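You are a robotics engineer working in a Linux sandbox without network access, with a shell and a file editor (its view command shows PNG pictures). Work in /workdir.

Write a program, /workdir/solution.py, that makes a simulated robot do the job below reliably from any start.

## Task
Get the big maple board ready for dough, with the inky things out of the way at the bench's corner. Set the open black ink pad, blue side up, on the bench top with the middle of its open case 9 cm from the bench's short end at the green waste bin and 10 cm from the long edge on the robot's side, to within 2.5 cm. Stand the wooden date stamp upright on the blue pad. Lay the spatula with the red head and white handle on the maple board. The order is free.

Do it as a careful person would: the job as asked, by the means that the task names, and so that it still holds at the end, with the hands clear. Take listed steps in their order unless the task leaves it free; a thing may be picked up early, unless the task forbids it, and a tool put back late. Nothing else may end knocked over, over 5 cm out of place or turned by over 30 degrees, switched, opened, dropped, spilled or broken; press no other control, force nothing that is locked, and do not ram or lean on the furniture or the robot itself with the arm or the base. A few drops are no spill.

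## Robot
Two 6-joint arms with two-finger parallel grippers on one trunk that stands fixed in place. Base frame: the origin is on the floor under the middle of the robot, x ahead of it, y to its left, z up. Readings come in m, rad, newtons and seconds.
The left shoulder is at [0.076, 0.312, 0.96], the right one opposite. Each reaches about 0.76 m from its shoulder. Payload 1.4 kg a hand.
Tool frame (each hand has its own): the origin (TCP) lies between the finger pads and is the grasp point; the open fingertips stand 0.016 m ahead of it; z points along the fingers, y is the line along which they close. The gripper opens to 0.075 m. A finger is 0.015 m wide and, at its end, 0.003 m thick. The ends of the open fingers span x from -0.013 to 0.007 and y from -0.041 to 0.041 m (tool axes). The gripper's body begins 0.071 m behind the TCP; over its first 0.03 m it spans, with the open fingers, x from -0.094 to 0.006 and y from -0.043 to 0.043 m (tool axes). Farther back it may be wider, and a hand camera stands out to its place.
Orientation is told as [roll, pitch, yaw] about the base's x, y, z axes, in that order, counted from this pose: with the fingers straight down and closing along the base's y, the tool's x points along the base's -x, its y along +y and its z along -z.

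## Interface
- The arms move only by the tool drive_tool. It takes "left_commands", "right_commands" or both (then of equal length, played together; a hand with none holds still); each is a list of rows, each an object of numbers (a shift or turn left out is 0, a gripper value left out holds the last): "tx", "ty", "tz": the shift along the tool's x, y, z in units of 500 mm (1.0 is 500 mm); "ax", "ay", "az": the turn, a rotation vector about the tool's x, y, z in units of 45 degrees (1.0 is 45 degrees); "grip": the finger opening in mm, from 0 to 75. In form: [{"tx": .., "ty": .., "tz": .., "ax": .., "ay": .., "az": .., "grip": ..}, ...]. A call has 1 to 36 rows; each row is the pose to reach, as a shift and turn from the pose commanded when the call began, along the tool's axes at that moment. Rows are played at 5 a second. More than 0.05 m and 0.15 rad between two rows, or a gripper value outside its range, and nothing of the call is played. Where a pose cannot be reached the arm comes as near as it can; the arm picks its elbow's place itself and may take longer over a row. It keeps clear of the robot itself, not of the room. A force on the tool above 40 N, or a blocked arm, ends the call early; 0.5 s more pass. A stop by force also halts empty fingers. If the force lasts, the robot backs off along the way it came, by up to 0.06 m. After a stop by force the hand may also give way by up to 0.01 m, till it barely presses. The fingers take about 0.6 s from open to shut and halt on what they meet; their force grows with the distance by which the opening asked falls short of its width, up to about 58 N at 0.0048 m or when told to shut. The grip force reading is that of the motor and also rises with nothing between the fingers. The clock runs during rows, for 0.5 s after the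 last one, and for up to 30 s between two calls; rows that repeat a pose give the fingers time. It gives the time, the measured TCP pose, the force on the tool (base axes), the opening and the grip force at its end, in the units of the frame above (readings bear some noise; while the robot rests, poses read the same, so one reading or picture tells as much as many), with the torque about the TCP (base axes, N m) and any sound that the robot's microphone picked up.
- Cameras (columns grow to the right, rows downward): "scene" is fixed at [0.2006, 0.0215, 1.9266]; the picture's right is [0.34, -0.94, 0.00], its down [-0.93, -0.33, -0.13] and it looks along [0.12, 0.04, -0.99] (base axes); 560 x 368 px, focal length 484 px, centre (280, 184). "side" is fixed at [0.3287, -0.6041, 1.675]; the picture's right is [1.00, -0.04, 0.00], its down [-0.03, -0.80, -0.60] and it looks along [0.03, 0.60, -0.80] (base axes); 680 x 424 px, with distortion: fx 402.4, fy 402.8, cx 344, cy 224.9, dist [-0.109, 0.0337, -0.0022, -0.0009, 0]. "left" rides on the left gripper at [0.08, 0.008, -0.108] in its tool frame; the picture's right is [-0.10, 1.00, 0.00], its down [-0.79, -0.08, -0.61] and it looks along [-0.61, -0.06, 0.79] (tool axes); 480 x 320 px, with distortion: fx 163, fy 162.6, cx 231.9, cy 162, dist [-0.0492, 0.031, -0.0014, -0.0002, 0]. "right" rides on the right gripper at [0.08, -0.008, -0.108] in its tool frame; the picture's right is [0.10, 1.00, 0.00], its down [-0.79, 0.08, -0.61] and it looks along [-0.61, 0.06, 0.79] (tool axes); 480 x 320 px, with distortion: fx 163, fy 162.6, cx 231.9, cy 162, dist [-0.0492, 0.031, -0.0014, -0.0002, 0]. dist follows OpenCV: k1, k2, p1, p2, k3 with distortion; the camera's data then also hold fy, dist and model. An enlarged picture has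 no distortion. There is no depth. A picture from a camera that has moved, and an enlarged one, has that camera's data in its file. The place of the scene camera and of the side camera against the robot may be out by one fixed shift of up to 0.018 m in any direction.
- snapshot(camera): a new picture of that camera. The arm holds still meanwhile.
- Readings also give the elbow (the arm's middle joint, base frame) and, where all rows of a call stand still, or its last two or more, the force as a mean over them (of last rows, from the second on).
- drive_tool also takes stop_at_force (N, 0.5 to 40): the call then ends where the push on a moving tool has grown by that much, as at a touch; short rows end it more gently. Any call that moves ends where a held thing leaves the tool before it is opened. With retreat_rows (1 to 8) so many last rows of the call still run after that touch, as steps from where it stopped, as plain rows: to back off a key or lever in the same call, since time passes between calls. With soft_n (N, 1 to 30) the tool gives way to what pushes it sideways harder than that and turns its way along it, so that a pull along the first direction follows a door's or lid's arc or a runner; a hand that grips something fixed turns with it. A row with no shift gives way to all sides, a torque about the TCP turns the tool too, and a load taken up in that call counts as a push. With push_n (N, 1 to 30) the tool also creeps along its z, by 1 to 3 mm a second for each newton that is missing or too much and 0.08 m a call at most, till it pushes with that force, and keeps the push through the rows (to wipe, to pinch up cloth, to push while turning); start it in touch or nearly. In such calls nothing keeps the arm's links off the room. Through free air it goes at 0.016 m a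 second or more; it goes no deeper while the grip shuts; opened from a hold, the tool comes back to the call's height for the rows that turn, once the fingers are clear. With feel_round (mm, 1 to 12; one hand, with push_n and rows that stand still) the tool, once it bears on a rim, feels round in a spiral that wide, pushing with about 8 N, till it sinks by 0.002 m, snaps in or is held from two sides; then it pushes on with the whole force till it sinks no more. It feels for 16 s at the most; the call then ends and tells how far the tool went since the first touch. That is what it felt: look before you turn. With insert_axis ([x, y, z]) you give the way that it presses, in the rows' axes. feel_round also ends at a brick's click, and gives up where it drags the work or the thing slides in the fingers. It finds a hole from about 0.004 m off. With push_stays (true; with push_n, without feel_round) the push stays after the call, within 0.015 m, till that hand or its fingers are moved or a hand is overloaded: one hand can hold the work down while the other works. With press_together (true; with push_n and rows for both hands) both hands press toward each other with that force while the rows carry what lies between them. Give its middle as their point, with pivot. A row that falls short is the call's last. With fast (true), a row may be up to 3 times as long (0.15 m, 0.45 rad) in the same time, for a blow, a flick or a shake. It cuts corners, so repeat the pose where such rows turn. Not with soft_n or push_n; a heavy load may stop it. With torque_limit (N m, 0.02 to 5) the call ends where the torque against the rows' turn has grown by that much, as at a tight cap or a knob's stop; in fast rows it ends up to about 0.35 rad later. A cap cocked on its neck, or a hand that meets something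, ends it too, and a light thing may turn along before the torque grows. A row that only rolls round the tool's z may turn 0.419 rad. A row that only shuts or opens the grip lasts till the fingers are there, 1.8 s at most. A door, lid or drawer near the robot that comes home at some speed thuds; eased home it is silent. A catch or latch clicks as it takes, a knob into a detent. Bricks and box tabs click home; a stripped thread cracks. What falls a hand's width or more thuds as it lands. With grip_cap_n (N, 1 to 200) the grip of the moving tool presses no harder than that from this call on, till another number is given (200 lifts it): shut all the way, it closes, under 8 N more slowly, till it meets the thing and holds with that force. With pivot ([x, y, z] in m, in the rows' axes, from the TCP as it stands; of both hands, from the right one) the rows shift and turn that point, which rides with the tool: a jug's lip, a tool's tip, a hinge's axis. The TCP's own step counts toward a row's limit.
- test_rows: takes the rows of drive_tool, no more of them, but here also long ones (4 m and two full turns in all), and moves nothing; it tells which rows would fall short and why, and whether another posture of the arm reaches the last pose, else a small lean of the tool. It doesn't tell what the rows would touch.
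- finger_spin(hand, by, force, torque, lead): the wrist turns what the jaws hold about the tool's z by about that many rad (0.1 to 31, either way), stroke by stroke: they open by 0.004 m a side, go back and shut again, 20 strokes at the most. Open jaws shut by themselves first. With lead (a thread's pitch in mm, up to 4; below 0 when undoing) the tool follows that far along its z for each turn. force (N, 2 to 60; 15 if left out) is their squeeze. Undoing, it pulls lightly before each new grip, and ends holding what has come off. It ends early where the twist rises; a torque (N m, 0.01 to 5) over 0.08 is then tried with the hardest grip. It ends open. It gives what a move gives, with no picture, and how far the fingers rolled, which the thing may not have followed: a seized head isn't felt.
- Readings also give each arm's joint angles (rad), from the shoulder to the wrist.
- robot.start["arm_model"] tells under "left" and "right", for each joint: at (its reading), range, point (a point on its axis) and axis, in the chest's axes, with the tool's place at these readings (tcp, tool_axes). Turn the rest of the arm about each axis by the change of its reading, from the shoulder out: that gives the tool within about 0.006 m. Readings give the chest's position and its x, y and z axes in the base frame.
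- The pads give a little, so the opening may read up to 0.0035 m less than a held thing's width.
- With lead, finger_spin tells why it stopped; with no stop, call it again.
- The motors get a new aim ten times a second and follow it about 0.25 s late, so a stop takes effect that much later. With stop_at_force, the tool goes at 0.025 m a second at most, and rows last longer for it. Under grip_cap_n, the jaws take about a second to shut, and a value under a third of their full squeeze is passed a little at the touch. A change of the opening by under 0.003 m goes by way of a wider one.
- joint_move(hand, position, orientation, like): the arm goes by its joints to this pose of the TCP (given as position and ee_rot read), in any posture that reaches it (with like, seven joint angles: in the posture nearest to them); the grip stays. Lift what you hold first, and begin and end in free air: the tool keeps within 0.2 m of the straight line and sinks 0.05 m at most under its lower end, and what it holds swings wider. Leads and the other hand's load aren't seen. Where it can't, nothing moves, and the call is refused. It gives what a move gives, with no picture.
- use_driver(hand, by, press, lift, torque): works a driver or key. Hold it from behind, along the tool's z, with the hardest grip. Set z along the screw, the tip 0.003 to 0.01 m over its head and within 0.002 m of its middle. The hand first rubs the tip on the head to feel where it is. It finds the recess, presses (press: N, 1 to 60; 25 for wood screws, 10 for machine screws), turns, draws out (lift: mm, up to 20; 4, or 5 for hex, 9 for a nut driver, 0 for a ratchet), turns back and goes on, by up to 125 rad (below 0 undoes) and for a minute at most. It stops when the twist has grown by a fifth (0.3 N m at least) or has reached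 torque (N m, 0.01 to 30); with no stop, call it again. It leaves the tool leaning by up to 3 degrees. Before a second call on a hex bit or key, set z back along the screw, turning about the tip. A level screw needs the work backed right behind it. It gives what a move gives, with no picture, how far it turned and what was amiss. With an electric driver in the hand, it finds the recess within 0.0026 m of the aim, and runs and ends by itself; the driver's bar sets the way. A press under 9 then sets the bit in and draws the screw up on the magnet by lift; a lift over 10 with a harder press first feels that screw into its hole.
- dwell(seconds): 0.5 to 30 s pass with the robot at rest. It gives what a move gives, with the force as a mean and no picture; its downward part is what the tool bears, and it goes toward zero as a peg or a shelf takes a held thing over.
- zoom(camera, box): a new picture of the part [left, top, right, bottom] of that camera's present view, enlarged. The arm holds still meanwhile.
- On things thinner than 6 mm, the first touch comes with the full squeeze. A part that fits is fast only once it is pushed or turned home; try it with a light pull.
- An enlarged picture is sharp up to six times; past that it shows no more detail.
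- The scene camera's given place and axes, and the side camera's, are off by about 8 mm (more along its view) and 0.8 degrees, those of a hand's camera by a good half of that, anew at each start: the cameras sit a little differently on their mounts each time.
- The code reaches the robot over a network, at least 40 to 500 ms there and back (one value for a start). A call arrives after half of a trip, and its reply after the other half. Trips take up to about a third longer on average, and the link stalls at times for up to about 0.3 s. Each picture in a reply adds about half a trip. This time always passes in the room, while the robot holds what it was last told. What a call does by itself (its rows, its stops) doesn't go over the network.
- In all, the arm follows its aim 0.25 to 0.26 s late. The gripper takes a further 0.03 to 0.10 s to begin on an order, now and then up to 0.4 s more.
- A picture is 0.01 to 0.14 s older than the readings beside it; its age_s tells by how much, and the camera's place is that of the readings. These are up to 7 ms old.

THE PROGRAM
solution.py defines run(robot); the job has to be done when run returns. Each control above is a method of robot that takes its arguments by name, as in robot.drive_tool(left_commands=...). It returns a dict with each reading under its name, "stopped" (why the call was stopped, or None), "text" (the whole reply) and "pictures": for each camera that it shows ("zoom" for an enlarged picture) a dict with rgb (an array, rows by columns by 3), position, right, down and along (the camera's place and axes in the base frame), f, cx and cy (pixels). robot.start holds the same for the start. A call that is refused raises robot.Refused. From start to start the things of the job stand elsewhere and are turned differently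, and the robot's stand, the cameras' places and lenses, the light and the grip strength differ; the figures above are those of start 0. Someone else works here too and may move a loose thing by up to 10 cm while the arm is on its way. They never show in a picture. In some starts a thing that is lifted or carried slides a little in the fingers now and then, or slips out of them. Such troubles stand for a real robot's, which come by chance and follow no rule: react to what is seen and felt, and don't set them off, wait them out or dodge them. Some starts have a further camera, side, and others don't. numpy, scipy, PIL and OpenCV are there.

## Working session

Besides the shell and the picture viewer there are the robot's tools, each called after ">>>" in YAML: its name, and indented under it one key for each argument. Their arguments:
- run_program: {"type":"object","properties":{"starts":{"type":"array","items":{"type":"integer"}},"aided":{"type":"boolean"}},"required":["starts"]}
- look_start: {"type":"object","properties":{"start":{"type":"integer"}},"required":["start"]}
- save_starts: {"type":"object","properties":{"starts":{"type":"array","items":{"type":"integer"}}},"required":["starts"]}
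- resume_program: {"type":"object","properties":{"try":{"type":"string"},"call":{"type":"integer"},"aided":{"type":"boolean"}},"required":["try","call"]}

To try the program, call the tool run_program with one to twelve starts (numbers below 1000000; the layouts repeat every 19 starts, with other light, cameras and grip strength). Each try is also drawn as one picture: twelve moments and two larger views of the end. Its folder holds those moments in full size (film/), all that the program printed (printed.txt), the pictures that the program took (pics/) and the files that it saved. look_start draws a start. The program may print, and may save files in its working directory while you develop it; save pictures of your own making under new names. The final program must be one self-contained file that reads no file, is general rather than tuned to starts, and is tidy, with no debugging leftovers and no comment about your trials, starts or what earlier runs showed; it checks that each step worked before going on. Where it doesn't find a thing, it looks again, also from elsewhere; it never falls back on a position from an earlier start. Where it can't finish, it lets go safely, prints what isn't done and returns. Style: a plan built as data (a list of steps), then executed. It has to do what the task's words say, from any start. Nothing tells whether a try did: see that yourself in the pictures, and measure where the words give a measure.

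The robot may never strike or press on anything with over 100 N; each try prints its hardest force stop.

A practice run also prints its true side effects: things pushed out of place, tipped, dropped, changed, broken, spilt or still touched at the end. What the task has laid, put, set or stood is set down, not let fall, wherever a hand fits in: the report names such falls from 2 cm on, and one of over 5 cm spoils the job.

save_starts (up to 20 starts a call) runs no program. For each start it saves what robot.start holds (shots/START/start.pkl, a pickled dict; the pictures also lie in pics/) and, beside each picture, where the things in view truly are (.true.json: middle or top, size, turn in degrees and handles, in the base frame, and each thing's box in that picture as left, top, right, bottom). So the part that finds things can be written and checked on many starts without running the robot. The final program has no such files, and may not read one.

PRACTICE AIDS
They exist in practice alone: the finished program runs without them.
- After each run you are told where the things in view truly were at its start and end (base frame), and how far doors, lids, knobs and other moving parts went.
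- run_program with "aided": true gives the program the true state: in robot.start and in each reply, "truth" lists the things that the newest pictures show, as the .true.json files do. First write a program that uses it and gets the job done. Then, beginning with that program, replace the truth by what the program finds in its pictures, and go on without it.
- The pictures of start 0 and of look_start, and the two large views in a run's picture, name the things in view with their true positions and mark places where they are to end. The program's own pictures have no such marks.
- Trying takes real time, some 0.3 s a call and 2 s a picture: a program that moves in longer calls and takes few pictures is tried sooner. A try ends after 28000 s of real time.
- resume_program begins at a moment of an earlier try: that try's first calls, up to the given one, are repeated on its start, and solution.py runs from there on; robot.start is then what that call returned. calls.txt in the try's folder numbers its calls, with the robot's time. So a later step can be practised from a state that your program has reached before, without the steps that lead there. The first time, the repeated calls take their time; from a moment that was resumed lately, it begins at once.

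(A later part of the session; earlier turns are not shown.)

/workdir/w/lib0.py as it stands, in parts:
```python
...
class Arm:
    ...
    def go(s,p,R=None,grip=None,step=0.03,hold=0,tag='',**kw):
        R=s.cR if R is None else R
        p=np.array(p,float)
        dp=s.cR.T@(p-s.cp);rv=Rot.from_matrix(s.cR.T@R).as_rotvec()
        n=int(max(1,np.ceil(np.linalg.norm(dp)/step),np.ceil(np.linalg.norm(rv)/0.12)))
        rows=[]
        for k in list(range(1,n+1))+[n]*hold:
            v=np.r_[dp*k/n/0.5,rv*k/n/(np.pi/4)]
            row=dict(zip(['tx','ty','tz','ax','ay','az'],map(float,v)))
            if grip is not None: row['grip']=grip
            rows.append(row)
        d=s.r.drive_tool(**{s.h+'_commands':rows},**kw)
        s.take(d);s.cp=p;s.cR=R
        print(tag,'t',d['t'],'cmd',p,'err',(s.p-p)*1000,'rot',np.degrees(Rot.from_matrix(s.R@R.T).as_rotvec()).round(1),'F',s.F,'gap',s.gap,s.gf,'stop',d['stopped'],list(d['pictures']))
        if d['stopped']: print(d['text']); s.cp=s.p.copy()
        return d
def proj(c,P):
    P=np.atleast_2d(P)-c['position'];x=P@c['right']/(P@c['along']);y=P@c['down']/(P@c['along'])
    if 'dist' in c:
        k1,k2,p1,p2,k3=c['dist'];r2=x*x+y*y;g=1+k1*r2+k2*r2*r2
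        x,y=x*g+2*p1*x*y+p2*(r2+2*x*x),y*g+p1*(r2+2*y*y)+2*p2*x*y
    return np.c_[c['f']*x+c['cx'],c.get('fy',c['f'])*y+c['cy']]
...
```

>>> run_program:
  starts: [21,22,25,27,12,13,33,35,17,11,38]
  aided: true

```text
start 21: the program ran to its end; ended at 65 s after 44 calls; force stops 0; side effects: none; picture: runs/008_start21/film.png
truly, at the start (base frame, m): ink pad middle [0.499, -0.021, 0.918], turned 90.0 degrees; maple bench middle [0.719, 1.02, 0.44], turned 90.0 degrees; date stamp middle [0.646, -0.037, 0.949], turned -69.0 degrees; ink pad top [0.535, -0.021, 0.924], turned 90.0 degrees; red spatula middle [0.37, 0.047, 0.884], turned -90.0 degrees; maple board top [0.534, 0.129, 0.91], turned 90.0 degrees; maple board middle [0.554, 0.099, 0.895], turned 90.0 degrees; proofing basket middle [0.563, 0.5, 0.913], turned 80.0 degrees; proofing basket middle [0.563, 0.5, 0.932], turned 80.0 degrees; proofing basket middle [0.563, 0.5, 0.952], turned 80.0 degrees; proofing basket middle [0.563, 0.501, 0.971], turned 80.0 degrees
truly, at the end (base frame, m): ink pad middle [0.499, -0.021, 0.918], turned 90.0 degrees; maple bench middle [0.719, 1.02, 0.44], turned 90.0 degrees; date stamp middle [0.646, -0.037, 0.949], turned -69.0 degrees; ink pad top [0.535, -0.021, 0.924], turned 90.0 degrees; red spatula middle [0.379, -0.027, 0.884], turned -89.0 degrees; maple board top [0.534, 0.129, 0.91], turned 90.0 degrees; maple board middle [0.554, 0.099, 0.895], turned 90.0 degrees; small sourdough loaf middle [0.761, -0.017, 0.907]; small white loaf middle [0.742, -0.148, 0.924]

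start 22: the program ran to its end; ended at 60 s after 44 calls; force stops 0; side effects: none; picture: runs/008_start22/film.png
truly, at the start (base frame, m): ink pad middle [0.457, 0.019, 0.918], turned 90.0 degrees; maple bench middle [0.669, 1.02, 0.44], turned 90.0 degrees; date stamp middle [0.596, -0.006, 0.949], turned 24.0 degrees; ink pad top [0.493, 0.019, 0.924], turned 90.0 degrees; red spatula middle [0.305, 0.161, 0.884], turned -91.0 degrees; maple board top [0.484, 0.129, 0.91], turned 90.0 degrees; proofing basket middle [0.513, 0.501, 0.971], turned 80.0 degrees; proofing basket middle [0.513, 0.5, 0.952], turned 80.0 degrees; proofing basket middle [0.513, 0.5, 0.932], turned 80.0 degrees; proofing basket middle [0.513, 0.5, 0.913], turned 80.0 degrees; measuring jug middle [0.4, 0.79, 0.952], turned 110.0 degrees; small white loaf middle [0.692, -0.148, 0.924]
truly, at the end (base frame, m): ink pad middle [0.457, 0.019, 0.918], turned 90.0 degrees; maple bench middle [0.669, 1.02, 0.44], turned 90.0 degrees; date stamp middle [0.596, -0.006, 0.949], turned 24.0 degrees; ink pad top [0.493, 0.019, 0.924], turned 90.0 degrees; red spatula middle [0.305, 0.161, 0.884], turned -91.0 degrees; maple board top [0.484, 0.129, 0.91], turned 90.0 degrees; maple board middle [0.504, 0.099, 0.895], turned 90.0 degrees; proofing basket middle [0.513, 0.501, 0.971], turned 80.0 degrees; proofing basket middle [0.513, 0.5, 0.952], turned 80.0 degrees; proofing basket middle [0.513, 0.5, 0.932], turned 80.0 degrees; proofing basket middle [0.513, 0.5, 0.913], turned 80.0 degrees

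start 25: the program ran to its end; ended at 75 s after 45 calls; force stops 0; side effects: none; picture: runs/008_start25/film.png
truly, at the start (base frame, m): ink pad middle [0.487, 0.088, 0.918], turned 90.0 degrees; maple bench middle [0.719, 1.12, 0.44], turned 90.0 degrees; date stamp middle [0.648, 0.125, 0.949], turned -93.0 degrees; ink pad top [0.523, 0.088, 0.924], turned 90.0 degrees; red spatula middle [0.367, 0.133, 0.884], turned -89.0 degrees; maple board top [0.534, 0.229, 0.91], turned 90.0 degrees; maple board middle [0.554, 0.199, 0.895], turned 90.0 degrees; proofing basket middle [0.563, 0.6, 0.913], turned 80.0 degrees; proofing basket middle [0.563, 0.6, 0.932], turned 80.0 degrees; proofing basket middle [0.563, 0.6, 0.952], turned 80.0 degrees; proofing basket middle [0.563, 0.601, 0.971], turned 80.0 degrees; small white loaf middle [0.742, -0.048, 0.924]
truly, at the end (base frame, m): ink pad middle [0.487, 0.088, 0.918], turned 90.0 degrees; maple bench middle [0.719, 1.12, 0.44], turned 90.0 degrees; date stamp middle [0.648, 0.125, 0.949], turned -93.0 degrees; ink pad top [0.523, 0.088, 0.924], turned 90.0 degrees; red spatula middle [0.367, 0.133, 0.884], turned -89.0 degrees; maple board top [0.534, 0.229, 0.91], turned 90.0 degrees; maple board middle [0.554, 0.199, 0.895], turned 90.0 degrees

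start 27: the program ran to its end; ended at 67 s after 45 calls; force stops 0; side effects: none; picture: runs/008_start27/film.png
truly, at the start (base frame, m): ink pad middle [0.531, 0.027, 0.918], turned 90.0 degrees; maple bench middle [0.769, 1.12, 0.44], turned 90.0 degrees; date stamp middle [0.693, 0.151, 0.949], turned -142.0 degrees; ink pad top [0.567, 0.027, 0.924], turned 90.0 degrees; red spatula middle [0.42, 0.147, 0.884], turned -90.0 degrees; maple board top [0.584, 0.229, 0.91], turned 90.0 degrees; maple board middle [0.604, 0.199, 0.895], turned 90.0 degrees; proofing basket middle [0.613, 0.6, 0.913], turned 80.0 degrees; proofing basket middle [0.613, 0.6, 0.932], turned 80.0 degrees; proofing basket middle [0.613, 0.6, 0.952], turned 80.0 degrees; proofing basket middle [0.613, 0.601, 0.971], turned 80.0 degrees
truly, at the end (base frame, m): ink pad middle [0.531, 0.027, 0.918], turned 90.0 degrees; maple bench middle [0.769, 1.12, 0.44], turned 90.0 degrees; date stamp middle [0.693, 0.151, 0.949], turned -142.0 degrees; ink pad top [0.567, 0.027, 0.924], turned 90.0 degrees; red spatula middle [0.42, 0.147, 0.884], turned -90.0 degrees; maple board top [0.584, 0.229, 0.91], turned 90.0 degrees; maple board middle [0.604, 0.199, 0.895], turned 90.0 degrees

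start 12: the program ran to its end; ended at 71 s after 45 calls; force stops 0; side effects: none; picture: runs/008_start12/film.png
truly, at the start (base frame, m): ink pad middle [0.473, 0.004, 0.918], turned 90.0 degrees; maple bench middle [0.719, 1.12, 0.44], turned 90.0 degrees; date stamp middle [0.643, 0.112, 0.949], turned 21.0 degrees; ink pad top [0.509, 0.004, 0.924], turned 90.0 degrees; red spatula middle [0.37, 0.147, 0.884], turned -90.0 degrees; maple board top [0.534, 0.229, 0.91], turned 90.0 degrees; maple board middle [0.554, 0.199, 0.895], turned 90.0 degrees; proofing basket middle [0.563, 0.6, 0.913], turned 80.0 degrees; proofing basket middle [0.563, 0.6, 0.932], turned 80.0 degrees; proofing basket middle [0.563, 0.6, 0.952], turned 80.0 degrees; proofing basket middle [0.563, 0.601, 0.971], turned 80.0 degrees; small white loaf middle [0.742, -0.048, 0.924]
truly, at the end (base frame, m): ink pad middle [0.525, 0.014, 0.918], turned 88.0 degrees; maple bench middle [0.719, 1.12, 0.44], turned 90.0 degrees; date stamp middle [0.643, 0.112, 0.949], turned 21.0 degrees; ink pad top [0.561, 0.013, 0.924], turned 88.0 degrees; red spatula middle [0.37, 0.147, 0.884], turned -90.0 degrees; maple board top [0.534, 0.229, 0.91], turned 90.0 degrees; maple board middle [0.554, 0.199, 0.895], turned 90.0 degrees

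start 13: the program ran to its end; ended at 62 s after 44 calls; force stops 0; side effects: none; picture: runs/008_start13/film.png
truly, at the start (base frame, m): ink pad middle [0.547, -0.141, 0.918], turned 90.0 degrees; maple bench middle [0.769, 0.92, 0.44], turned 90.0 degrees; date stamp middle [0.673, -0.08, 0.949], turned 70.0 degrees; ink pad top [0.583, -0.141, 0.924], turned 90.0 degrees; red spatula middle [0.415, 0.255, 0.884], turned 85.0 degrees; maple board top [0.584, 0.029, 0.91], turned 90.0 degrees; proofing basket middle [0.613, 0.4, 0.913], turned 80.0 degrees; proofing basket middle [0.613, 0.4, 0.932], turned 80.0 degrees; proofing basket middle [0.613, 0.4, 0.952], turned 80.0 degrees; proofing basket middle [0.613, 0.401, 0.971], turned 80.0 degrees; maple board middle [0.604, -0.001, 0.895], turned 90.0 degrees; measuring jug middle [0.5, 0.69, 0.952], turned 110.0 degrees
truly, at the end (base frame, m): ink pad middle [0.547, -0.141, 0.918], turned 90.0 degrees; maple bench middle [0.769, 0.92, 0.44], turned 90.0 degrees; date stamp middle [0.673, -0.08, 0.949], turned 70.0 degrees; ink pad top [0.583, -0.141, 0.924], turned 90.0 degrees; red spatula middle [0.415, 0.255, 0.884], turned 85.0 degrees; maple board top [0.584, 0.029, 0.91], turned 90.0 degrees; proofing basket middle [0.613, 0.401, 0.971], turned 80.0 degrees; proofing basket middle [0.613, 0.4, 0.952], turned 80.0 degrees; proofing basket middle [0.613, 0.4, 0.932], turned 80.0 degrees; proofing basket middle [0.613, 0.4, 0.913], turned 80.0 degrees; maple board middle [0.604, -0.001, 0.895], turned 90.0 degrees

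start 33: the program ran to its end; ended at 64 s after 44 calls; force stops 0; side effects: none; picture: runs/008_start33/film.png
truly, at the start (base frame, m): ink pad middle [0.521, 0.077, 0.918], turned 90.0 degrees; maple bench middle [0.719, 1.07, 0.44], turned 90.0 degrees; date stamp middle [0.654, 0.033, 0.949], turned -177.0 degrees; ink pad top [0.557, 0.077, 0.924], turned 90.0 degrees; red spatula middle [0.354, 0.045, 0.884], turned -90.0 degrees; maple board top [0.534, 0.179, 0.91], turned 90.0 degrees; maple board middle [0.554, 0.149, 0.895], turned 90.0 degrees; proofing basket middle [0.563, 0.55, 0.913], turned 80.0 degrees; proofing basket middle [0.563, 0.55, 0.932], turned 80.0 degrees; proofing basket middle [0.563, 0.55, 0.952], turned 80.0 degrees; proofing basket middle [0.563, 0.551, 0.971], turned 80.0 degrees
truly, at the end (base frame, m): ink pad middle [0.521, 0.077, 0.918], turned 90.0 degrees; maple bench middle [0.719, 1.07, 0.44], turned 90.0 degrees; date stamp middle [0.654, 0.033, 0.949], turned -177.0 degrees; ink pad top [0.557, 0.077, 0.924], turned 90.0 degrees; red spatula middle [0.354, 0.045, 0.884], turned -90.0 degrees; maple board top [0.534, 0.179, 0.91], turned 90.0 degrees; maple board middle [0.554, 0.149, 0.895], turned 90.0 degrees

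start 35: the program ran to its end; ended at 75 s after 44 calls; force stops 0; side effects: none; picture: runs/008_start35/film.png
truly, at the start (base frame, m): ink pad middle [0.467, 0.082, 0.918], turned 90.0 degrees; maple bench middle [0.719, 1.07, 0.44], turned 90.0 degrees; date stamp middle [0.636, -0.032, 0.949], turned -128.0 degrees; ink pad top [0.503, 0.082, 0.924], turned 90.0 degrees; red spatula middle [0.37, 0.097, 0.884], turned -90.0 degrees; maple board top [0.534, 0.179, 0.91], turned 90.0 degrees; maple board middle [0.554, 0.149, 0.895], turned 90.0 degrees; proofing basket middle [0.563, 0.55, 0.913], turned 80.0 degrees; proofing basket middle [0.563, 0.55, 0.932], turned 80.0 degrees; proofing basket middle [0.563, 0.55, 0.952], turned 80.0 degrees; proofing basket middle [0.563, 0.551, 0.971], turned 80.0 degrees
truly, at the end (base frame, m): ink pad middle [0.467, 0.082, 0.918], turned 90.0 degrees; maple bench middle [0.719, 1.07, 0.44], turned 90.0 degrees; date stamp middle [0.636, -0.032, 0.949], turned -128.0 degrees; ink pad top [0.503, 0.082, 0.924], turned 90.0 degrees; red spatula middle [0.37, 0.097, 0.884], turned -90.0 degrees; maple board top [0.534, 0.179, 0.91], turned 90.0 degrees; maple board middle [0.554, 0.149, 0.895], turned 90.0 degrees

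start 17: the program ran to its end; ended at 72 s after 44 calls; force stops 0; side effects: none; picture: runs/008_start17/film.png
truly, at the start (base frame, m): ink pad middle [0.487, 0.07, 0.918], turned 90.0 degrees; maple bench middle [0.719, 1.07, 0.44], turned 90.0 degrees; date stamp middle [0.614, -0.042, 0.949], turned -46.0 degrees; ink pad top [0.523, 0.07, 0.924], turned 90.0 degrees; red spatula middle [0.37, 0.097, 0.884], turned -90.0 degrees; maple board top [0.534, 0.179, 0.91], turned 90.0 degrees; maple board middle [0.554, 0.149, 0.895], turned 90.0 degrees; proofing basket middle [0.563, 0.55, 0.913], turned 80.0 degrees; proofing basket middle [0.563, 0.55, 0.932], turned 80.0 degrees; proofing basket middle [0.563, 0.55, 0.952], turned 80.0 degrees; proofing basket middle [0.563, 0.551, 0.971], turned 80.0 degrees
truly, at the end (base frame, m): ink pad middle [0.487, 0.07, 0.918], turned 90.0 degrees; maple bench middle [0.719, 1.07, 0.44], turned 90.0 degrees; date stamp middle [0.614, -0.042, 0.949], turned -46.0 degrees; ink pad top [0.523, 0.07, 0.924], turned 90.0 degrees; red spatula middle [0.37, 0.097, 0.884], turned -90.0 degrees; maple board top [0.534, 0.179, 0.91], turned 90.0 degrees; maple board middle [0.554, 0.149, 0.895], turned 90.0 degrees

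start 11: the program ran to its end; ended at 71 s after 45 calls; force stops 0; side effects: none; picture: runs/008_start11/film.png
truly, at the start (base frame, m): ink pad middle [0.568, 0.005, 0.918], turned 90.0 degrees; maple bench middle [0.719, 1.12, 0.44], turned 90.0 degrees; date stamp middle [0.607, 0.127, 0.949], turned -133.0 degrees; ink pad top [0.604, 0.005, 0.924], turned 90.0 degrees; red spatula middle [0.37, 0.147, 0.884], turned -90.0 degrees; maple board top [0.534, 0.229, 0.91], turned 90.0 degrees; maple board middle [0.554, 0.199, 0.895], turned 90.0 degrees; proofing basket middle [0.563, 0.6, 0.913], turned 80.0 degrees; proofing basket middle [0.563, 0.6, 0.932], turned 80.0 degrees; proofing basket middle [0.563, 0.6, 0.952], turned 80.0 degrees; proofing basket middle [0.563, 0.601, 0.971], turned 80.0 degrees; small white loaf middle [0.742, -0.048, 0.924]
truly, at the end (base frame, m): ink pad middle [0.485, 0.032, 0.918], turned 95.0 degrees; maple bench middle [0.719, 1.12, 0.44], turned 90.0 degrees; date stamp middle [0.607, 0.127, 0.949], turned -133.0 degrees; ink pad top [0.521, 0.035, 0.924], turned 95.0 degrees; red spatula middle [0.37, 0.147, 0.884], turned -90.0 degrees; maple board top [0.534, 0.229, 0.91], turned 90.0 degrees; maple board middle [0.554, 0.199, 0.895], turned 90.0 degrees

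start 38: the program ran to its end; ended at 63 s after 45 calls; force stops 0; side effects: none; picture: runs/008_start38/film.png
truly, at the start (base frame, m): ink pad middle [0.534, -0.049, 0.918], turned 90.0 degrees; maple bench middle [0.669, 1.07, 0.44], turned 90.0 degrees; date stamp middle [0.502, 0.067, 0.949], turned 21.0 degrees; ink pad top [0.57, -0.049, 0.924], turned 90.0 degrees; red spatula middle [0.32, 0.097, 0.884], turned -90.0 degrees; maple board top [0.484, 0.179, 0.91], turned 90.0 degrees; proofing basket middle [0.513, 0.551, 0.971], turned 80.0 degrees; proofing basket middle [0.513, 0.55, 0.952], turned 80.0 degrees; proofing basket middle [0.513, 0.55, 0.932], turned 80.0 degrees; proofing basket middle [0.513, 0.55, 0.913], turned 80.0 degrees; measuring jug middle [0.4, 0.84, 0.952], turned 110.0 degrees; small white loaf middle [0.692, -0.098, 0.924]; maple board middle [0.504, 0.149, 0.895], turned 90.0 degrees
truly, at the end (base frame, m): ink pad middle [0.534, -0.049, 0.918], turned 90.0 degrees; maple bench middle [0.669, 1.07, 0.44], turned 90.0 degrees; date stamp middle [0.502, 0.067, 0.949], turned 21.0 degrees; ink pad top [0.57, -0.049, 0.924], turned 90.0 degrees; red spatula middle [0.32, 0.097, 0.884], turned -90.0 degrees; maple board top [0.484, 0.179, 0.91], turned 90.0 degrees; maple board middle [0.504, 0.149, 0.895], turned 90.0 degrees
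```

>>> save_starts:
  starts: [40,41,42,43,44,45,46,47,48,49,50,51,52,53,54,55,56,57,58,59]

```text
shots/40: start.pkl, pics/000_scene.true.json, pics/000_right.true.json, pics/000_left.true.json, pics/000_side.true.json
shots/41: start.pkl, pics/000_scene.true.json, pics/000_right.true.json, pics/000_left.true.json, pics/000_side.true.json
shots/42: start.pkl, pics/000_scene.true.json, pics/000_right.true.json, pics/000_left.true.json, pics/000_side.true.json
shots/43: start.pkl, pics/000_scene.true.json, pics/000_right.true.json, pics/000_left.true.json, pics/000_side.true.json
shots/44: start.pkl, pics/000_scene.true.json, pics/000_right.true.json, pics/000_left.true.json, pics/000_side.true.json
shots/45: start.pkl, pics/000_scene.true.json, pics/000_right.true.json, pics/000_left.true.json, pics/000_side.true.json
shots/46: start.pkl, pics/000_scene.true.json, pics/000_right.true.json, pics/000_left.true.json, pics/000_side.true.json
shots/47: start.pkl, pics/000_scene.true.json, pics/000_right.true.json, pics/000_left.true.json, pics/000_side.true.json
shots/48: start.pkl, pics/000_scene.true.json, pics/000_right.true.json, pics/000_left.true.json, pics/000_side.true.json
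shots/49: start.pkl, pics/000_scene.true.json, pics/000_right.true.json, pics/000_left.true.json, pics/000_side.true.json
shots/50: start.pkl, pics/000_scene.true.json, pics/000_right.true.json, pics/000_left.true.json, pics/000_side.true.json
shots/51: start.pkl, pics/000_scene.true.json, pics/000_right.true.json, pics/000_left.true.json, pics/000_side.true.json
shots/52: start.pkl, pics/000_scene.true.json, pics/000_right.true.json, pics/000_left.true.json, pics/000_side.true.json
shots/53: start.pkl, pics/000_scene.true.json, pics/000_right.true.json, pics/000_left.true.json, pics/000_side.true.json
shots/54: start.pkl, pics/000_scene.true.json, pics/000_right.true.json, pics/000_left.true.json, pics/000_side.true.json
shots/55: start.pkl, pics/000_scene.true.json, pics/000_right.true.json, pics/000_left.true.json, pics/000_side.true.json
shots/56: start.pkl, pics/000_scene.true.json, pics/000_right.true.json, pics/000_left.true.json, pics/000_side.true.json
shots/57: start.pkl, pics/000_scene.true.json, pics/000_right.true.json, pics/000_left.true.json, pics/000_side.true.json
shots/58: start.pkl, pics/000_scene.true.json, pics/000_right.true.json, pics/000_left.true.json, pics/000_side.true.json
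shots/59: start.pkl, pics/000_scene.true.json, pics/000_right.true.json, pics/000_left.true.json, pics/000_side.true.json
```

>>> save_starts:
  starts: [60,61,62,63,64,65,66,67,68,69,70,71,72,73,74,75,76,77,78,79]

```text
shots/60: start.pkl, pics/000_scene.true.json, pics/000_right.true.json, pics/000_left.true.json, pics/000_side.true.json
shots/61: start.pkl, pics/000_scene.true.json, pics/000_right.true.json, pics/000_left.true.json, pics/000_side.true.json
shots/62: start.pkl, pics/000_scene.true.json, pics/000_right.true.json, pics/000_left.true.json, pics/000_side.true.json
shots/63: start.pkl, pics/000_scene.true.json, pics/000_right.true.json, pics/000_left.true.json, pics/000_side.true.json
shots/64: start.pkl, pics/000_scene.true.json, pics/000_right.true.json, pics/000_left.true.json, pics/000_side.true.json
shots/65: start.pkl, pics/000_scene.true.json, pics/000_right.true.json, pics/000_left.true.json, pics/000_side.true.json
shots/66: start.pkl, pics/000_scene.true.json, pics/000_right.true.json, pics/000_left.true.json, pics/000_side.true.json
shots/67: start.pkl, pics/000_scene.true.json, pics/000_right.true.json, pics/000_left.true.json, pics/000_side.true.json
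shots/68: start.pkl, pics/000_scene.true.json, pics/000_right.true.json, pics/000_left.true.json, pics/000_side.true.json
shots/69: start.pkl, pics/000_scene.true.json, pics/000_right.true.json, pics/000_left.true.json, pics/000_side.true.json
shots/70: start.pkl, pics/000_scene.true.json, pics/000_right.true.json, pics/000_left.true.json, pics/000_side.true.json
shots/71: start.pkl, pics/000_scene.true.json, pics/000_right.true.json, pics/000_left.true.json, pics/000_side.true.json
shots/72: start.pkl, pics/000_scene.true.json, pics/000_right.true.json, pics/000_left.true.json, pics/000_side.true.json
shots/73: start.pkl, pics/000_scene.true.json, pics/000_right.true.json, pics/000_left.true.json, pics/000_side.true.json
shots/74: start.pkl, pics/000_scene.true.json, pics/000_right.true.json, pics/000_left.true.json, pics/000_side.true.json
shots/75: start.pkl, pics/000_scene.true.json, pics/000_right.true.json, pics/000_left.true.json, pics/000_side.true.json
shots/76: start.pkl, pics/000_scene.true.json, pics/000_right.true.json, pics/000_left.true.json, pics/000_side.true.json
shots/77: start.pkl, pics/000_scene.true.json, pics/000_right.true.json, pics/000_left.true.json, pics/000_side.true.json
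shots/78: start.pkl, pics/000_scene.true.json, pics/000_right.true.json, pics/000_left.true.json, pics/000_side.true.json
shots/79: start.pkl, pics/000_scene.true.json, pics/000_right.true.json, pics/000_left.true.json, pics/000_side.true.json
```

```bash
cd /workdir; cat > w/data.py <<'EOF'
import pickle,glob,json,numpy as np,cv2
from PIL import Image
np.set_printoptions(precision=4,suppress=True,linewidth=170)
def sets():
    for f in sorted(glob.glob('/workdir/runs/00[78]*/data.pkl')):
        D={}
        for e in pickle.load(open(f,'rb')):
            t=e['tag']
            if t=='tips': t+='_'+e['hand'][0]
            D[t]=e
        yield int(f.split('start')[1].split('/')[0]),D
def shots():
    for s in sorted(int(f.split('/')[-1]) for f in glob.glob('/workdir/shots/*')):
        d=pickle.load(open(f'/workdir/shots/{s}/start.pkl','rb'));T={}
        for c in d['pictures']:
            for t in json.load(open(f'/workdir/shots/{s}/pics/000_{c}.true.json'))['things']:
                if 'centre' in t: T[t['name']]=t
                elif t['name']=='maple board': T['top']=t
        yield s,d,T
def grid(ims,cols,out='/workdir/w/a.png',labels=None):
    h=max(i.shape[0] for i in ims);w=max(i.shape[1] for i in ims)
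    W=np.zeros((h*((len(ims)+cols-1)//cols),w*cols,3),np.uint8)
    for k,i in enumerate(ims):
        if i.ndim==2: i=np.dstack([np.clip(i*255.,0,255).astype(np.uint8)]*3)
        i=np.ascontiguousarray(i).copy()
        if labels: cv2.putText(i,str(labels[k]),(2,12),0,.45,(255,0,255),1)
        W[k//cols*h:k//cols*h+i.shape[0],k%cols*w:k%cols*w+i.shape[1]]=i
    Image.fromarray(W).save(out)
EOF
cat > w/t.py <<'EOF'
from data import *
exec(open('w/lib0.py').read())
ims=[];L=[]
def crop(e,P,half,n=170):
    c=e['pic'];u,v=proj(c,P)[0];h=half*c['f']/((np.array(P)-c['position'])@c['along'])
    M=np.array([[2*h/n,0,u-h],[0,2*h/n,v-h]]);return cv2.warpAffine(c['rgb'],M,(n,n),flags=cv2.INTER_LINEAR|cv2.WARP_INVERSE_MAP)
S=list(sets())
for tag,half in (('scene_date stamp',.07),('stamp_hi_z',.06),('stamp_z',.06)):
  for s,D in S:
    ims.append(crop(D[tag],D[tag]['truth']['date stamp']['centre'],half));L.append(s)
grid(ims,7,labels=L)
EOF
PYTHONPATH=w python3 w/t.py
```

```text
Traceback (most recent call last):
  File "/workdir/w/t.py", line 1, in <module>
    from data import *
  File "/workdir/w/data.py", line 1, in <module>
    import pickle,glob,json,numpy as np,cv2
ModuleNotFoundError: No module named 'cv2'
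```

View /workdir/w/a.png

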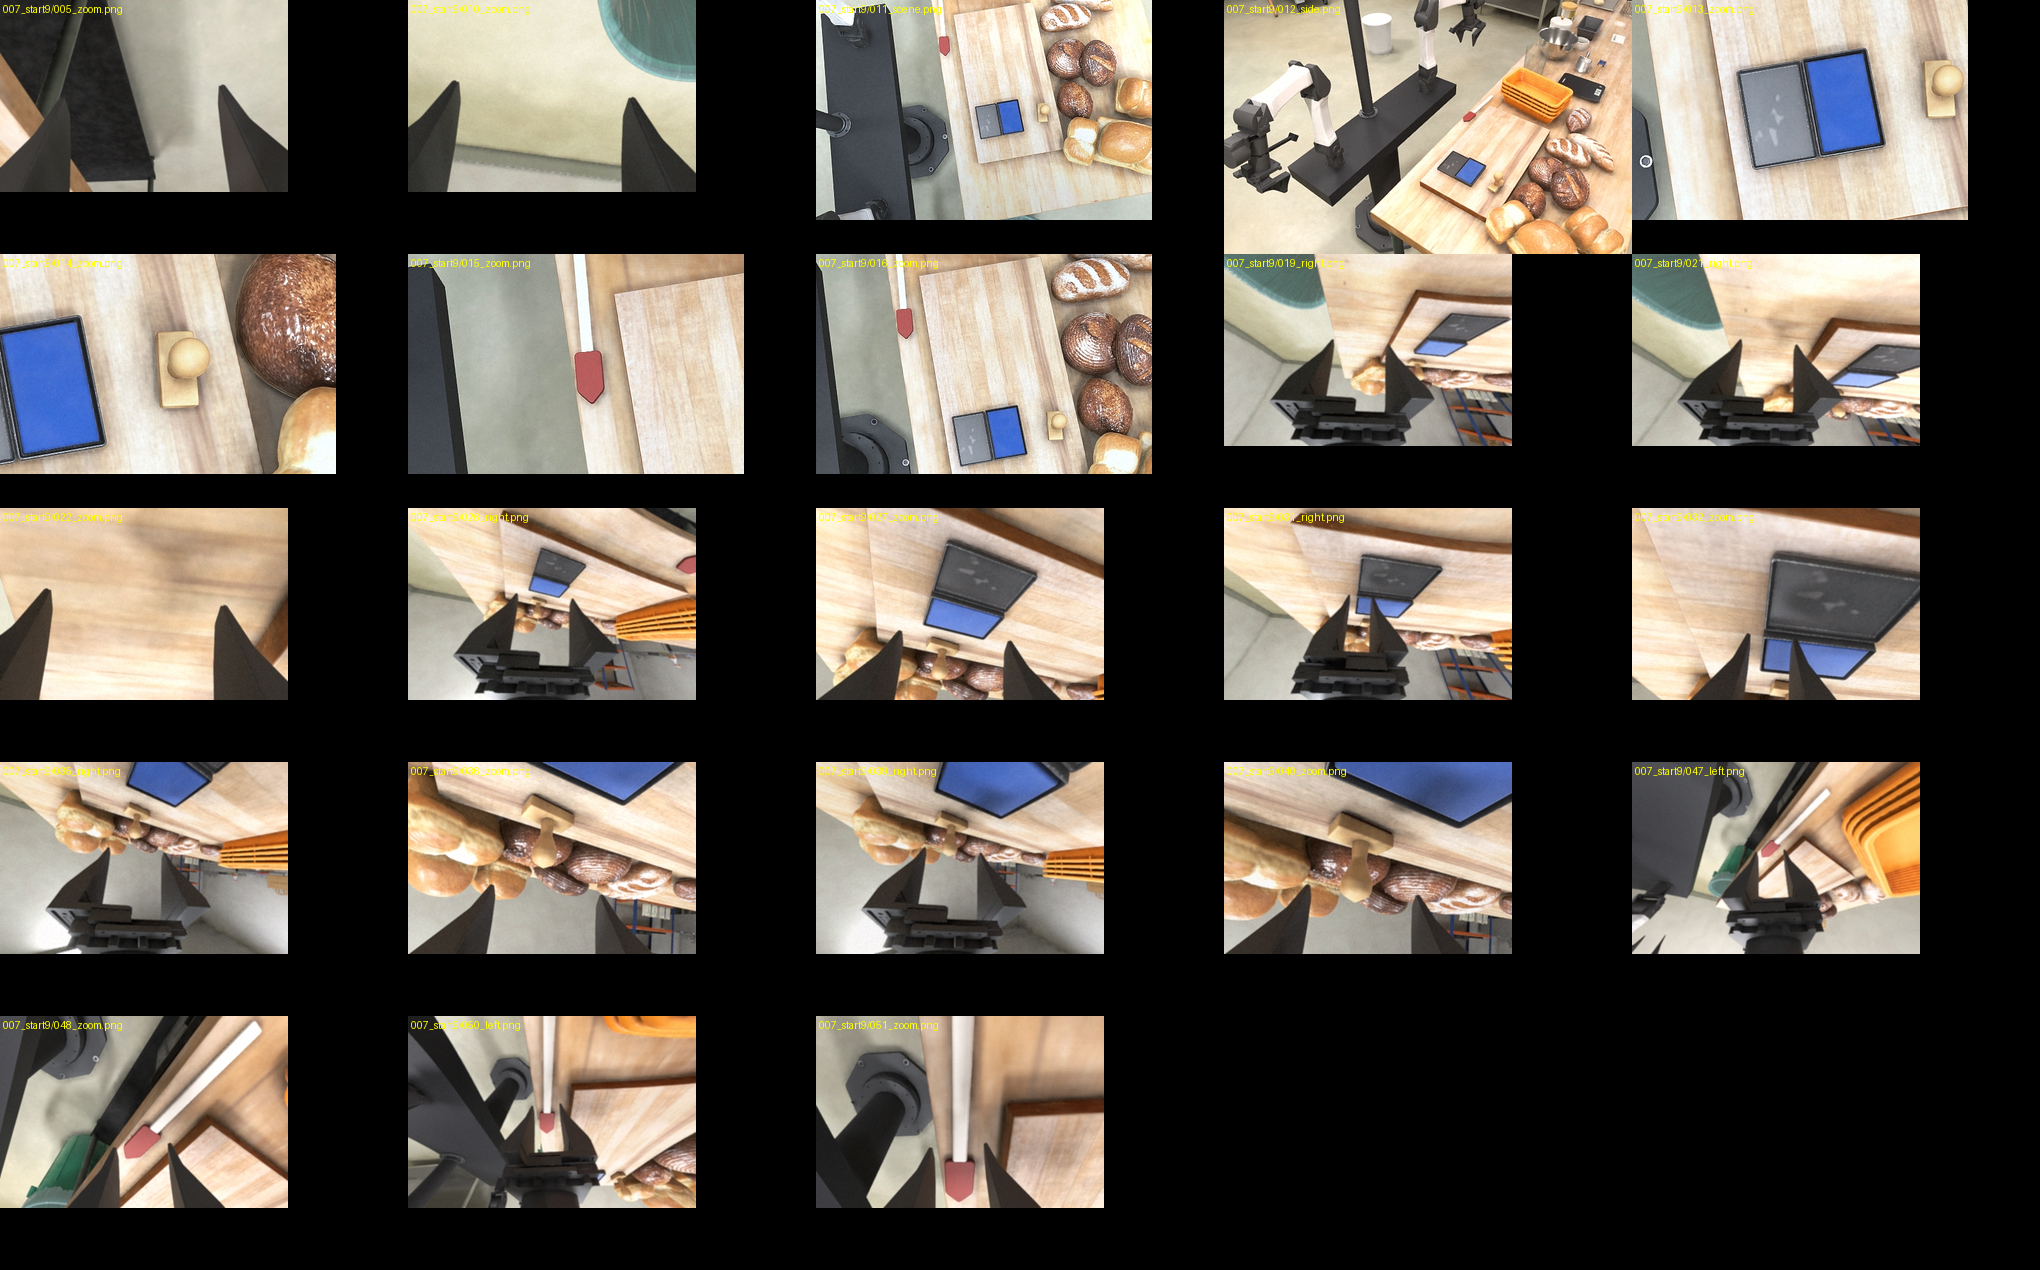

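```bash
cd /workdir; rm w/a.png; python3 w/t.py
```

```text
(no output)
```

View /workdir/w/a.png

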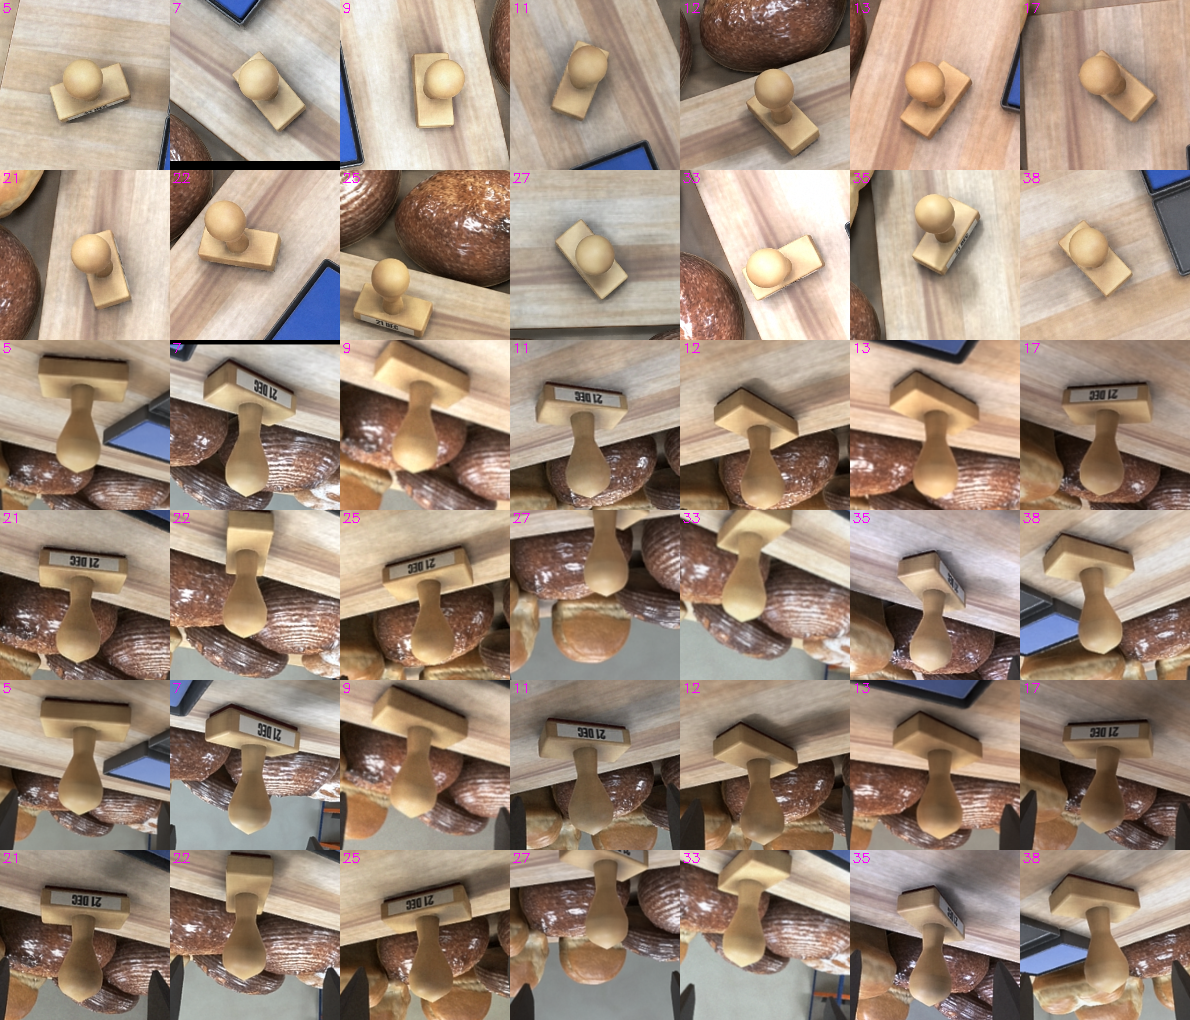

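```bash
cd /workdir; cat > w/t.py <<'EOF'
from data import *
out=[]
for s,D in sets():
  for tag in ('tips_left','tips_right','tips2'):
    e=D[tag];c=e['pic'];h,p,R,gap=e['hand']
    if s in(5,7,9) and tag=='tips_left': continue
    g=cv2.GaussianBlur(c['rgb'].astype(np.float32).mean(2),(0,0),1)
    dark=np.percentile(g[-30:],20);thr=(dark+np.median(g[100:200]))/2
    n,lab,st,_=cv2.connectedComponentsWithStats((g<thr).astype(np.uint8))
    rays=[]
    for u in (20,430):
        k=lab[305,u];ys,xs=np.nonzero(lab==k);m=ys<ys.min()+10
        rays.append(((xs[m].mean()-c['cx'])/c['f'])*c['right']+(ys.min()-c['cy'])/c['f']*c['down']+c['along'])
    o=R.T@(c['position']-p);r=[R.T@x for x in rays]
    P=[o+x*(0.016-o[2])/x[2] for x in r]
    out.append(np.r_[(P[0]+P[1])[:2]/2,(P[1]-P[0])[:2],h=='left',tag=='tips2']);
out=np.array(out);out[:,:4]*=1000
print(out[:12].round(1).tolist())
for a,b in((1,0),(0,0),(0,1)):
    m=(out[:,4]==a)&(out[:,5]==b);print(a,b,out[m,:4].mean(0),out[m,:4].std(0))
print(c['f'],c['cx'],c['cy'],D['goal']['pic']['f'],D['goal']['pic']['cx'],D['goal']['pic']['cy'])
print([ (d['pictures']['left']['f'],d['pictures']['left']['cx'],d['pictures']['left']['cy']) for s,d,T in shots()][:12])
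ims=[]
for s,D in sets():
    if s in(22,7): ims+= [cv2.resize(D['stamp_z']['pic']['rgb'][20:260,120:360],None,fx=2,fy=2,interpolation=cv2.INTER_CUBIC)]
grid(ims,2)
EOF
python3 w/t.py
```

```text
[[6.2, -37.0, 0.0, 0.0, 0.0, 0.0], [14.2, 12.0, 17.2, 98.4, 0.0, 1.0], [4.1, -42.6, 0.0, 0.0, 0.0, 0.0], [17.8, 7.0, 26.1, 100.6, 0.0, 1.0], [2.7, -45.5, 0.0, 0.0, 0.0, 0.0], [9.8, 9.1, 15.0, 108.5, 0.0, 1.0], [27.1, -3.9, -41.7, 83.8, 1.0, 0.0], [8.1, -40.6, 0.0, 0.0, 0.0, 0.0], [13.8, 9.8, 12.4, 103.3, 0.0, 1.0], [26.7, -3.0, -42.1, 87.2, 1.0, 0.0], [3.0, -46.5, 0.0, 0.0, 0.0, 0.0], [11.5, 6.6, 17.4, 109.3, 0.0, 1.0]]
1 0 [ 26.8147  -1.926  -42.2856  85.6102] [1.181  2.0841 2.0932 3.044 ]
0 0 [  4.1256 -35.4986  -0.1203  11.3267] [ 2.5654 13.9977  0.2953 27.766 ]
0 1 [14.0371  8.4698 19.9356 99.8894] [4.1039 2.4599 8.0932 6.5387]
514.0 239.4 198.1 163.0 231.9 162.0
[(163.0, 231.9, 162.0), (163.0, 231.9, 162.0), (163.0, 231.9, 162.0), (163.0, 231.9, 162.0), (163.0, 231.9, 162.0), (163.0, 231.9, 162.0), (163.0, 231.9, 162.0), (163.0, 231.9, 162.0), (163.0, 231.9, 162.0), (163.0, 231.9, 162.0), (163.0, 231.9, 162.0), (163.0, 231.9, 162.0)]
```

View /workdir/w/a.png

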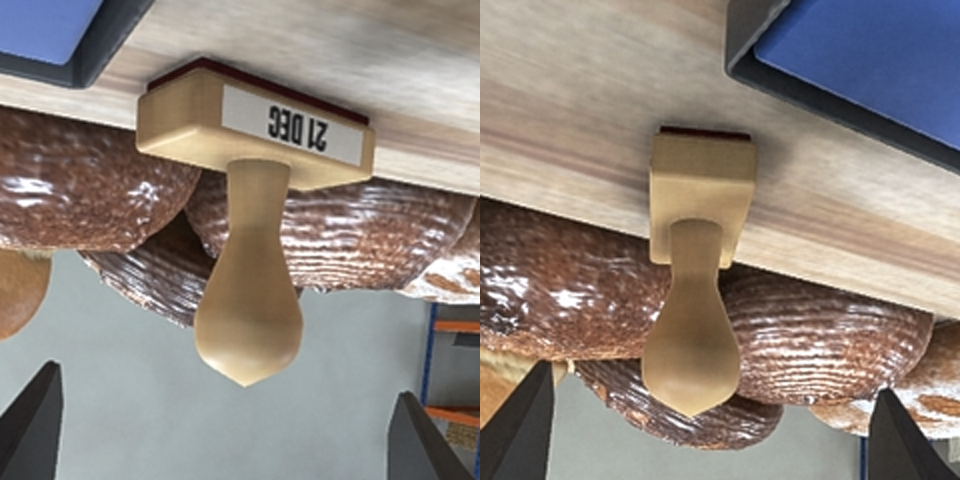

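```bash
cd /workdir; cat > w/t2.py <<'EOF'
from data import *
ims=[]
for s,D in list(sets())[3:6]:
  for tag in ('tips_left','tips_right','tips2'):
    c=D[tag]['pic'];ims.append(c['rgb'][::2,::2]);print(c['rgb'].shape,c['rgb'].dtype,c['f'],c['cx'],c['cy'],c['position'],D[tag]['hand'][1])
grid(ims,3)
EOF
python3 w/t2.py | head -3
```

```text
(320, 480, 3) uint8 514.0 239.4 198.1 [0.1639 0.4566 1.1223] [0.1335 0.5566 1.0396]
(320, 480, 3) uint8 514.0 239.4 198.1 [ 0.1619 -0.4608  1.1228] [ 0.131  -0.5617  1.0405]
(320, 480, 3) uint8 514.0 239.4 198.1 [ 0.3408 -0.1668  1.0371] [ 0.4391 -0.1587  0.9465]
```

View /workdir/w/a.png

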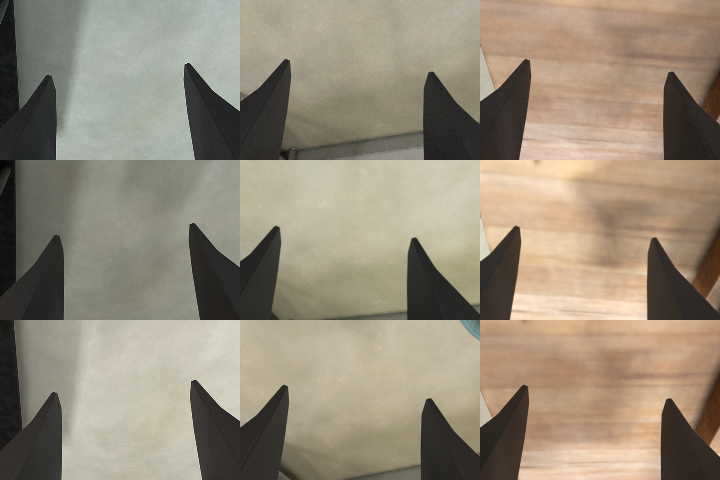

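```bash
cd /workdir; cat > w/t.py <<'EOF'
from data import *
out=[];prof=[]
for s,D in sets():
  for tag in ('tips_left','tips_right','tips2'):
    e=D[tag];c=e['pic'];h,p,R,gap=e['hand']
    if s in(5,7,9) and tag=='tips_left': continue
    g=cv2.GaussianBlur(c['rgb'].astype(np.float32).mean(2),(0,0),1)
    thr=(np.percentile(g[-30:],20)+np.median(g[100:200]))/2
    M=(g<thr).astype(np.uint8);M[:60]=0;M[225:]=0;M[:,:45]=0;M[:,440:]=0
    n,lab,st,cen=cv2.connectedComponentsWithStats(M)
    o=R.T@(c['position']-p);ray=lambda u,v:R.T@((u-c['cx'])/c['f']*c['right']+(v-c['cy'])/c['f']*c['down']+c['along'])
    r=[];pr=[]
    for k in sorted(np.argsort(-st[1:,4])[:2]+1,key=lambda k:cen[k,0]):
        ys,xs=np.nonzero(lab==k);m=ys<ys.min()+6
        r.append(ray(xs[m].mean(),ys.min()-.5));a=o+r[-1]*(0.016-o[2])/r[-1][2]
        for dv in (3,10,20,30,40,50,60):
            row=xs[ys==ys.min()+dv]
            for u in (row.min()-.5,row.max()+.5) if len(row) else (np.nan,np.nan):
                x=ray(u,ys.min()+dv);pr.append((o+x*(a[0]-o[0])/x[0]-a)[1:])
    P=[o+x*(0.016-o[2])/x[2] for x in r];prof.append(pr)
    out.append(np.r_[(P[0]+P[1])[:2]/2,(P[1]-P[0])[:2],h=='left',tag=='tips2']);
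out=np.array(out);out[:,:4]*=1000
print(out[:9,:4].round(1).tolist())
for a,b in((1,0),(0,0),(0,1)):
    m=(out[:,4]==a)&(out[:,5]==b);print(a,b,np.median(out[m,:4],0),out[m,:4].mean(0),out[m,:4].std(0))
print((np.nanmedian(prof,0)*1000).reshape(2,7,4).round(1).tolist())
EOF
python3 w/t.py
```

```text
[[6.1, 2.8, -0.6, 79.1], [5.4, 2.5, -0.8, 79.0], [4.2, -2.4, -0.1, 80.0], [4.9, -1.6, 0.2, 83.0], [2.4, -3.2, -1.0, 84.2], [2.1, -3.0, -0.9, 83.8], [19.9, -3.4, -26.9, 82.5], [8.2, -0.2, -0.1, 80.4], [7.8, -1.4, 0.1, 80.5]]
1 0 [ 18.666   -0.333  -26.9185  82.4759] [ 17.0323  -0.7312 -22.3717  82.8532] [ 5.6172  2.5289 10.5747  4.1571]
0 0 [ 3.9182 -1.7482 -0.1614 79.0658] [ 4.2275 -1.4625 -0.271  79.0255] [2.5794 2.7381 0.4177 2.6914]
0 1 [ 4.8834 -1.5018  0.052  79.5586] [ 4.8087 -1.1156  1.1234 80.336 ] [2.4301 3.3827 4.8124 4.079 ]
[[[-1.1, -2.1, 2.2, -1.5], [-1.8, -5.8, 3.2, -5.1], [-2.7, -10.9, 4.5, -9.9], [-3.6, -15.7, 5.5, -14.4], [-4.4, -20.3, 6.5, -18.8], [-4.6, -24.5, 7.1, -22.9], [-3.5, -28.4, 7.7, -26.9]], [[-2.2, -2.1, 1.4, -1.6], [-3.6, -5.8, 2.0, -5.1], [-5.5, -10.8, 2.8, -9.8], [-7.1, -15.6, 3.7, -14.2], [-8.2, -20.0, 4.5, -18.4], [-8.9, -24.1, 5.2, -22.4], [-9.7, -28.1, 6.0, -26.4]]]
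```

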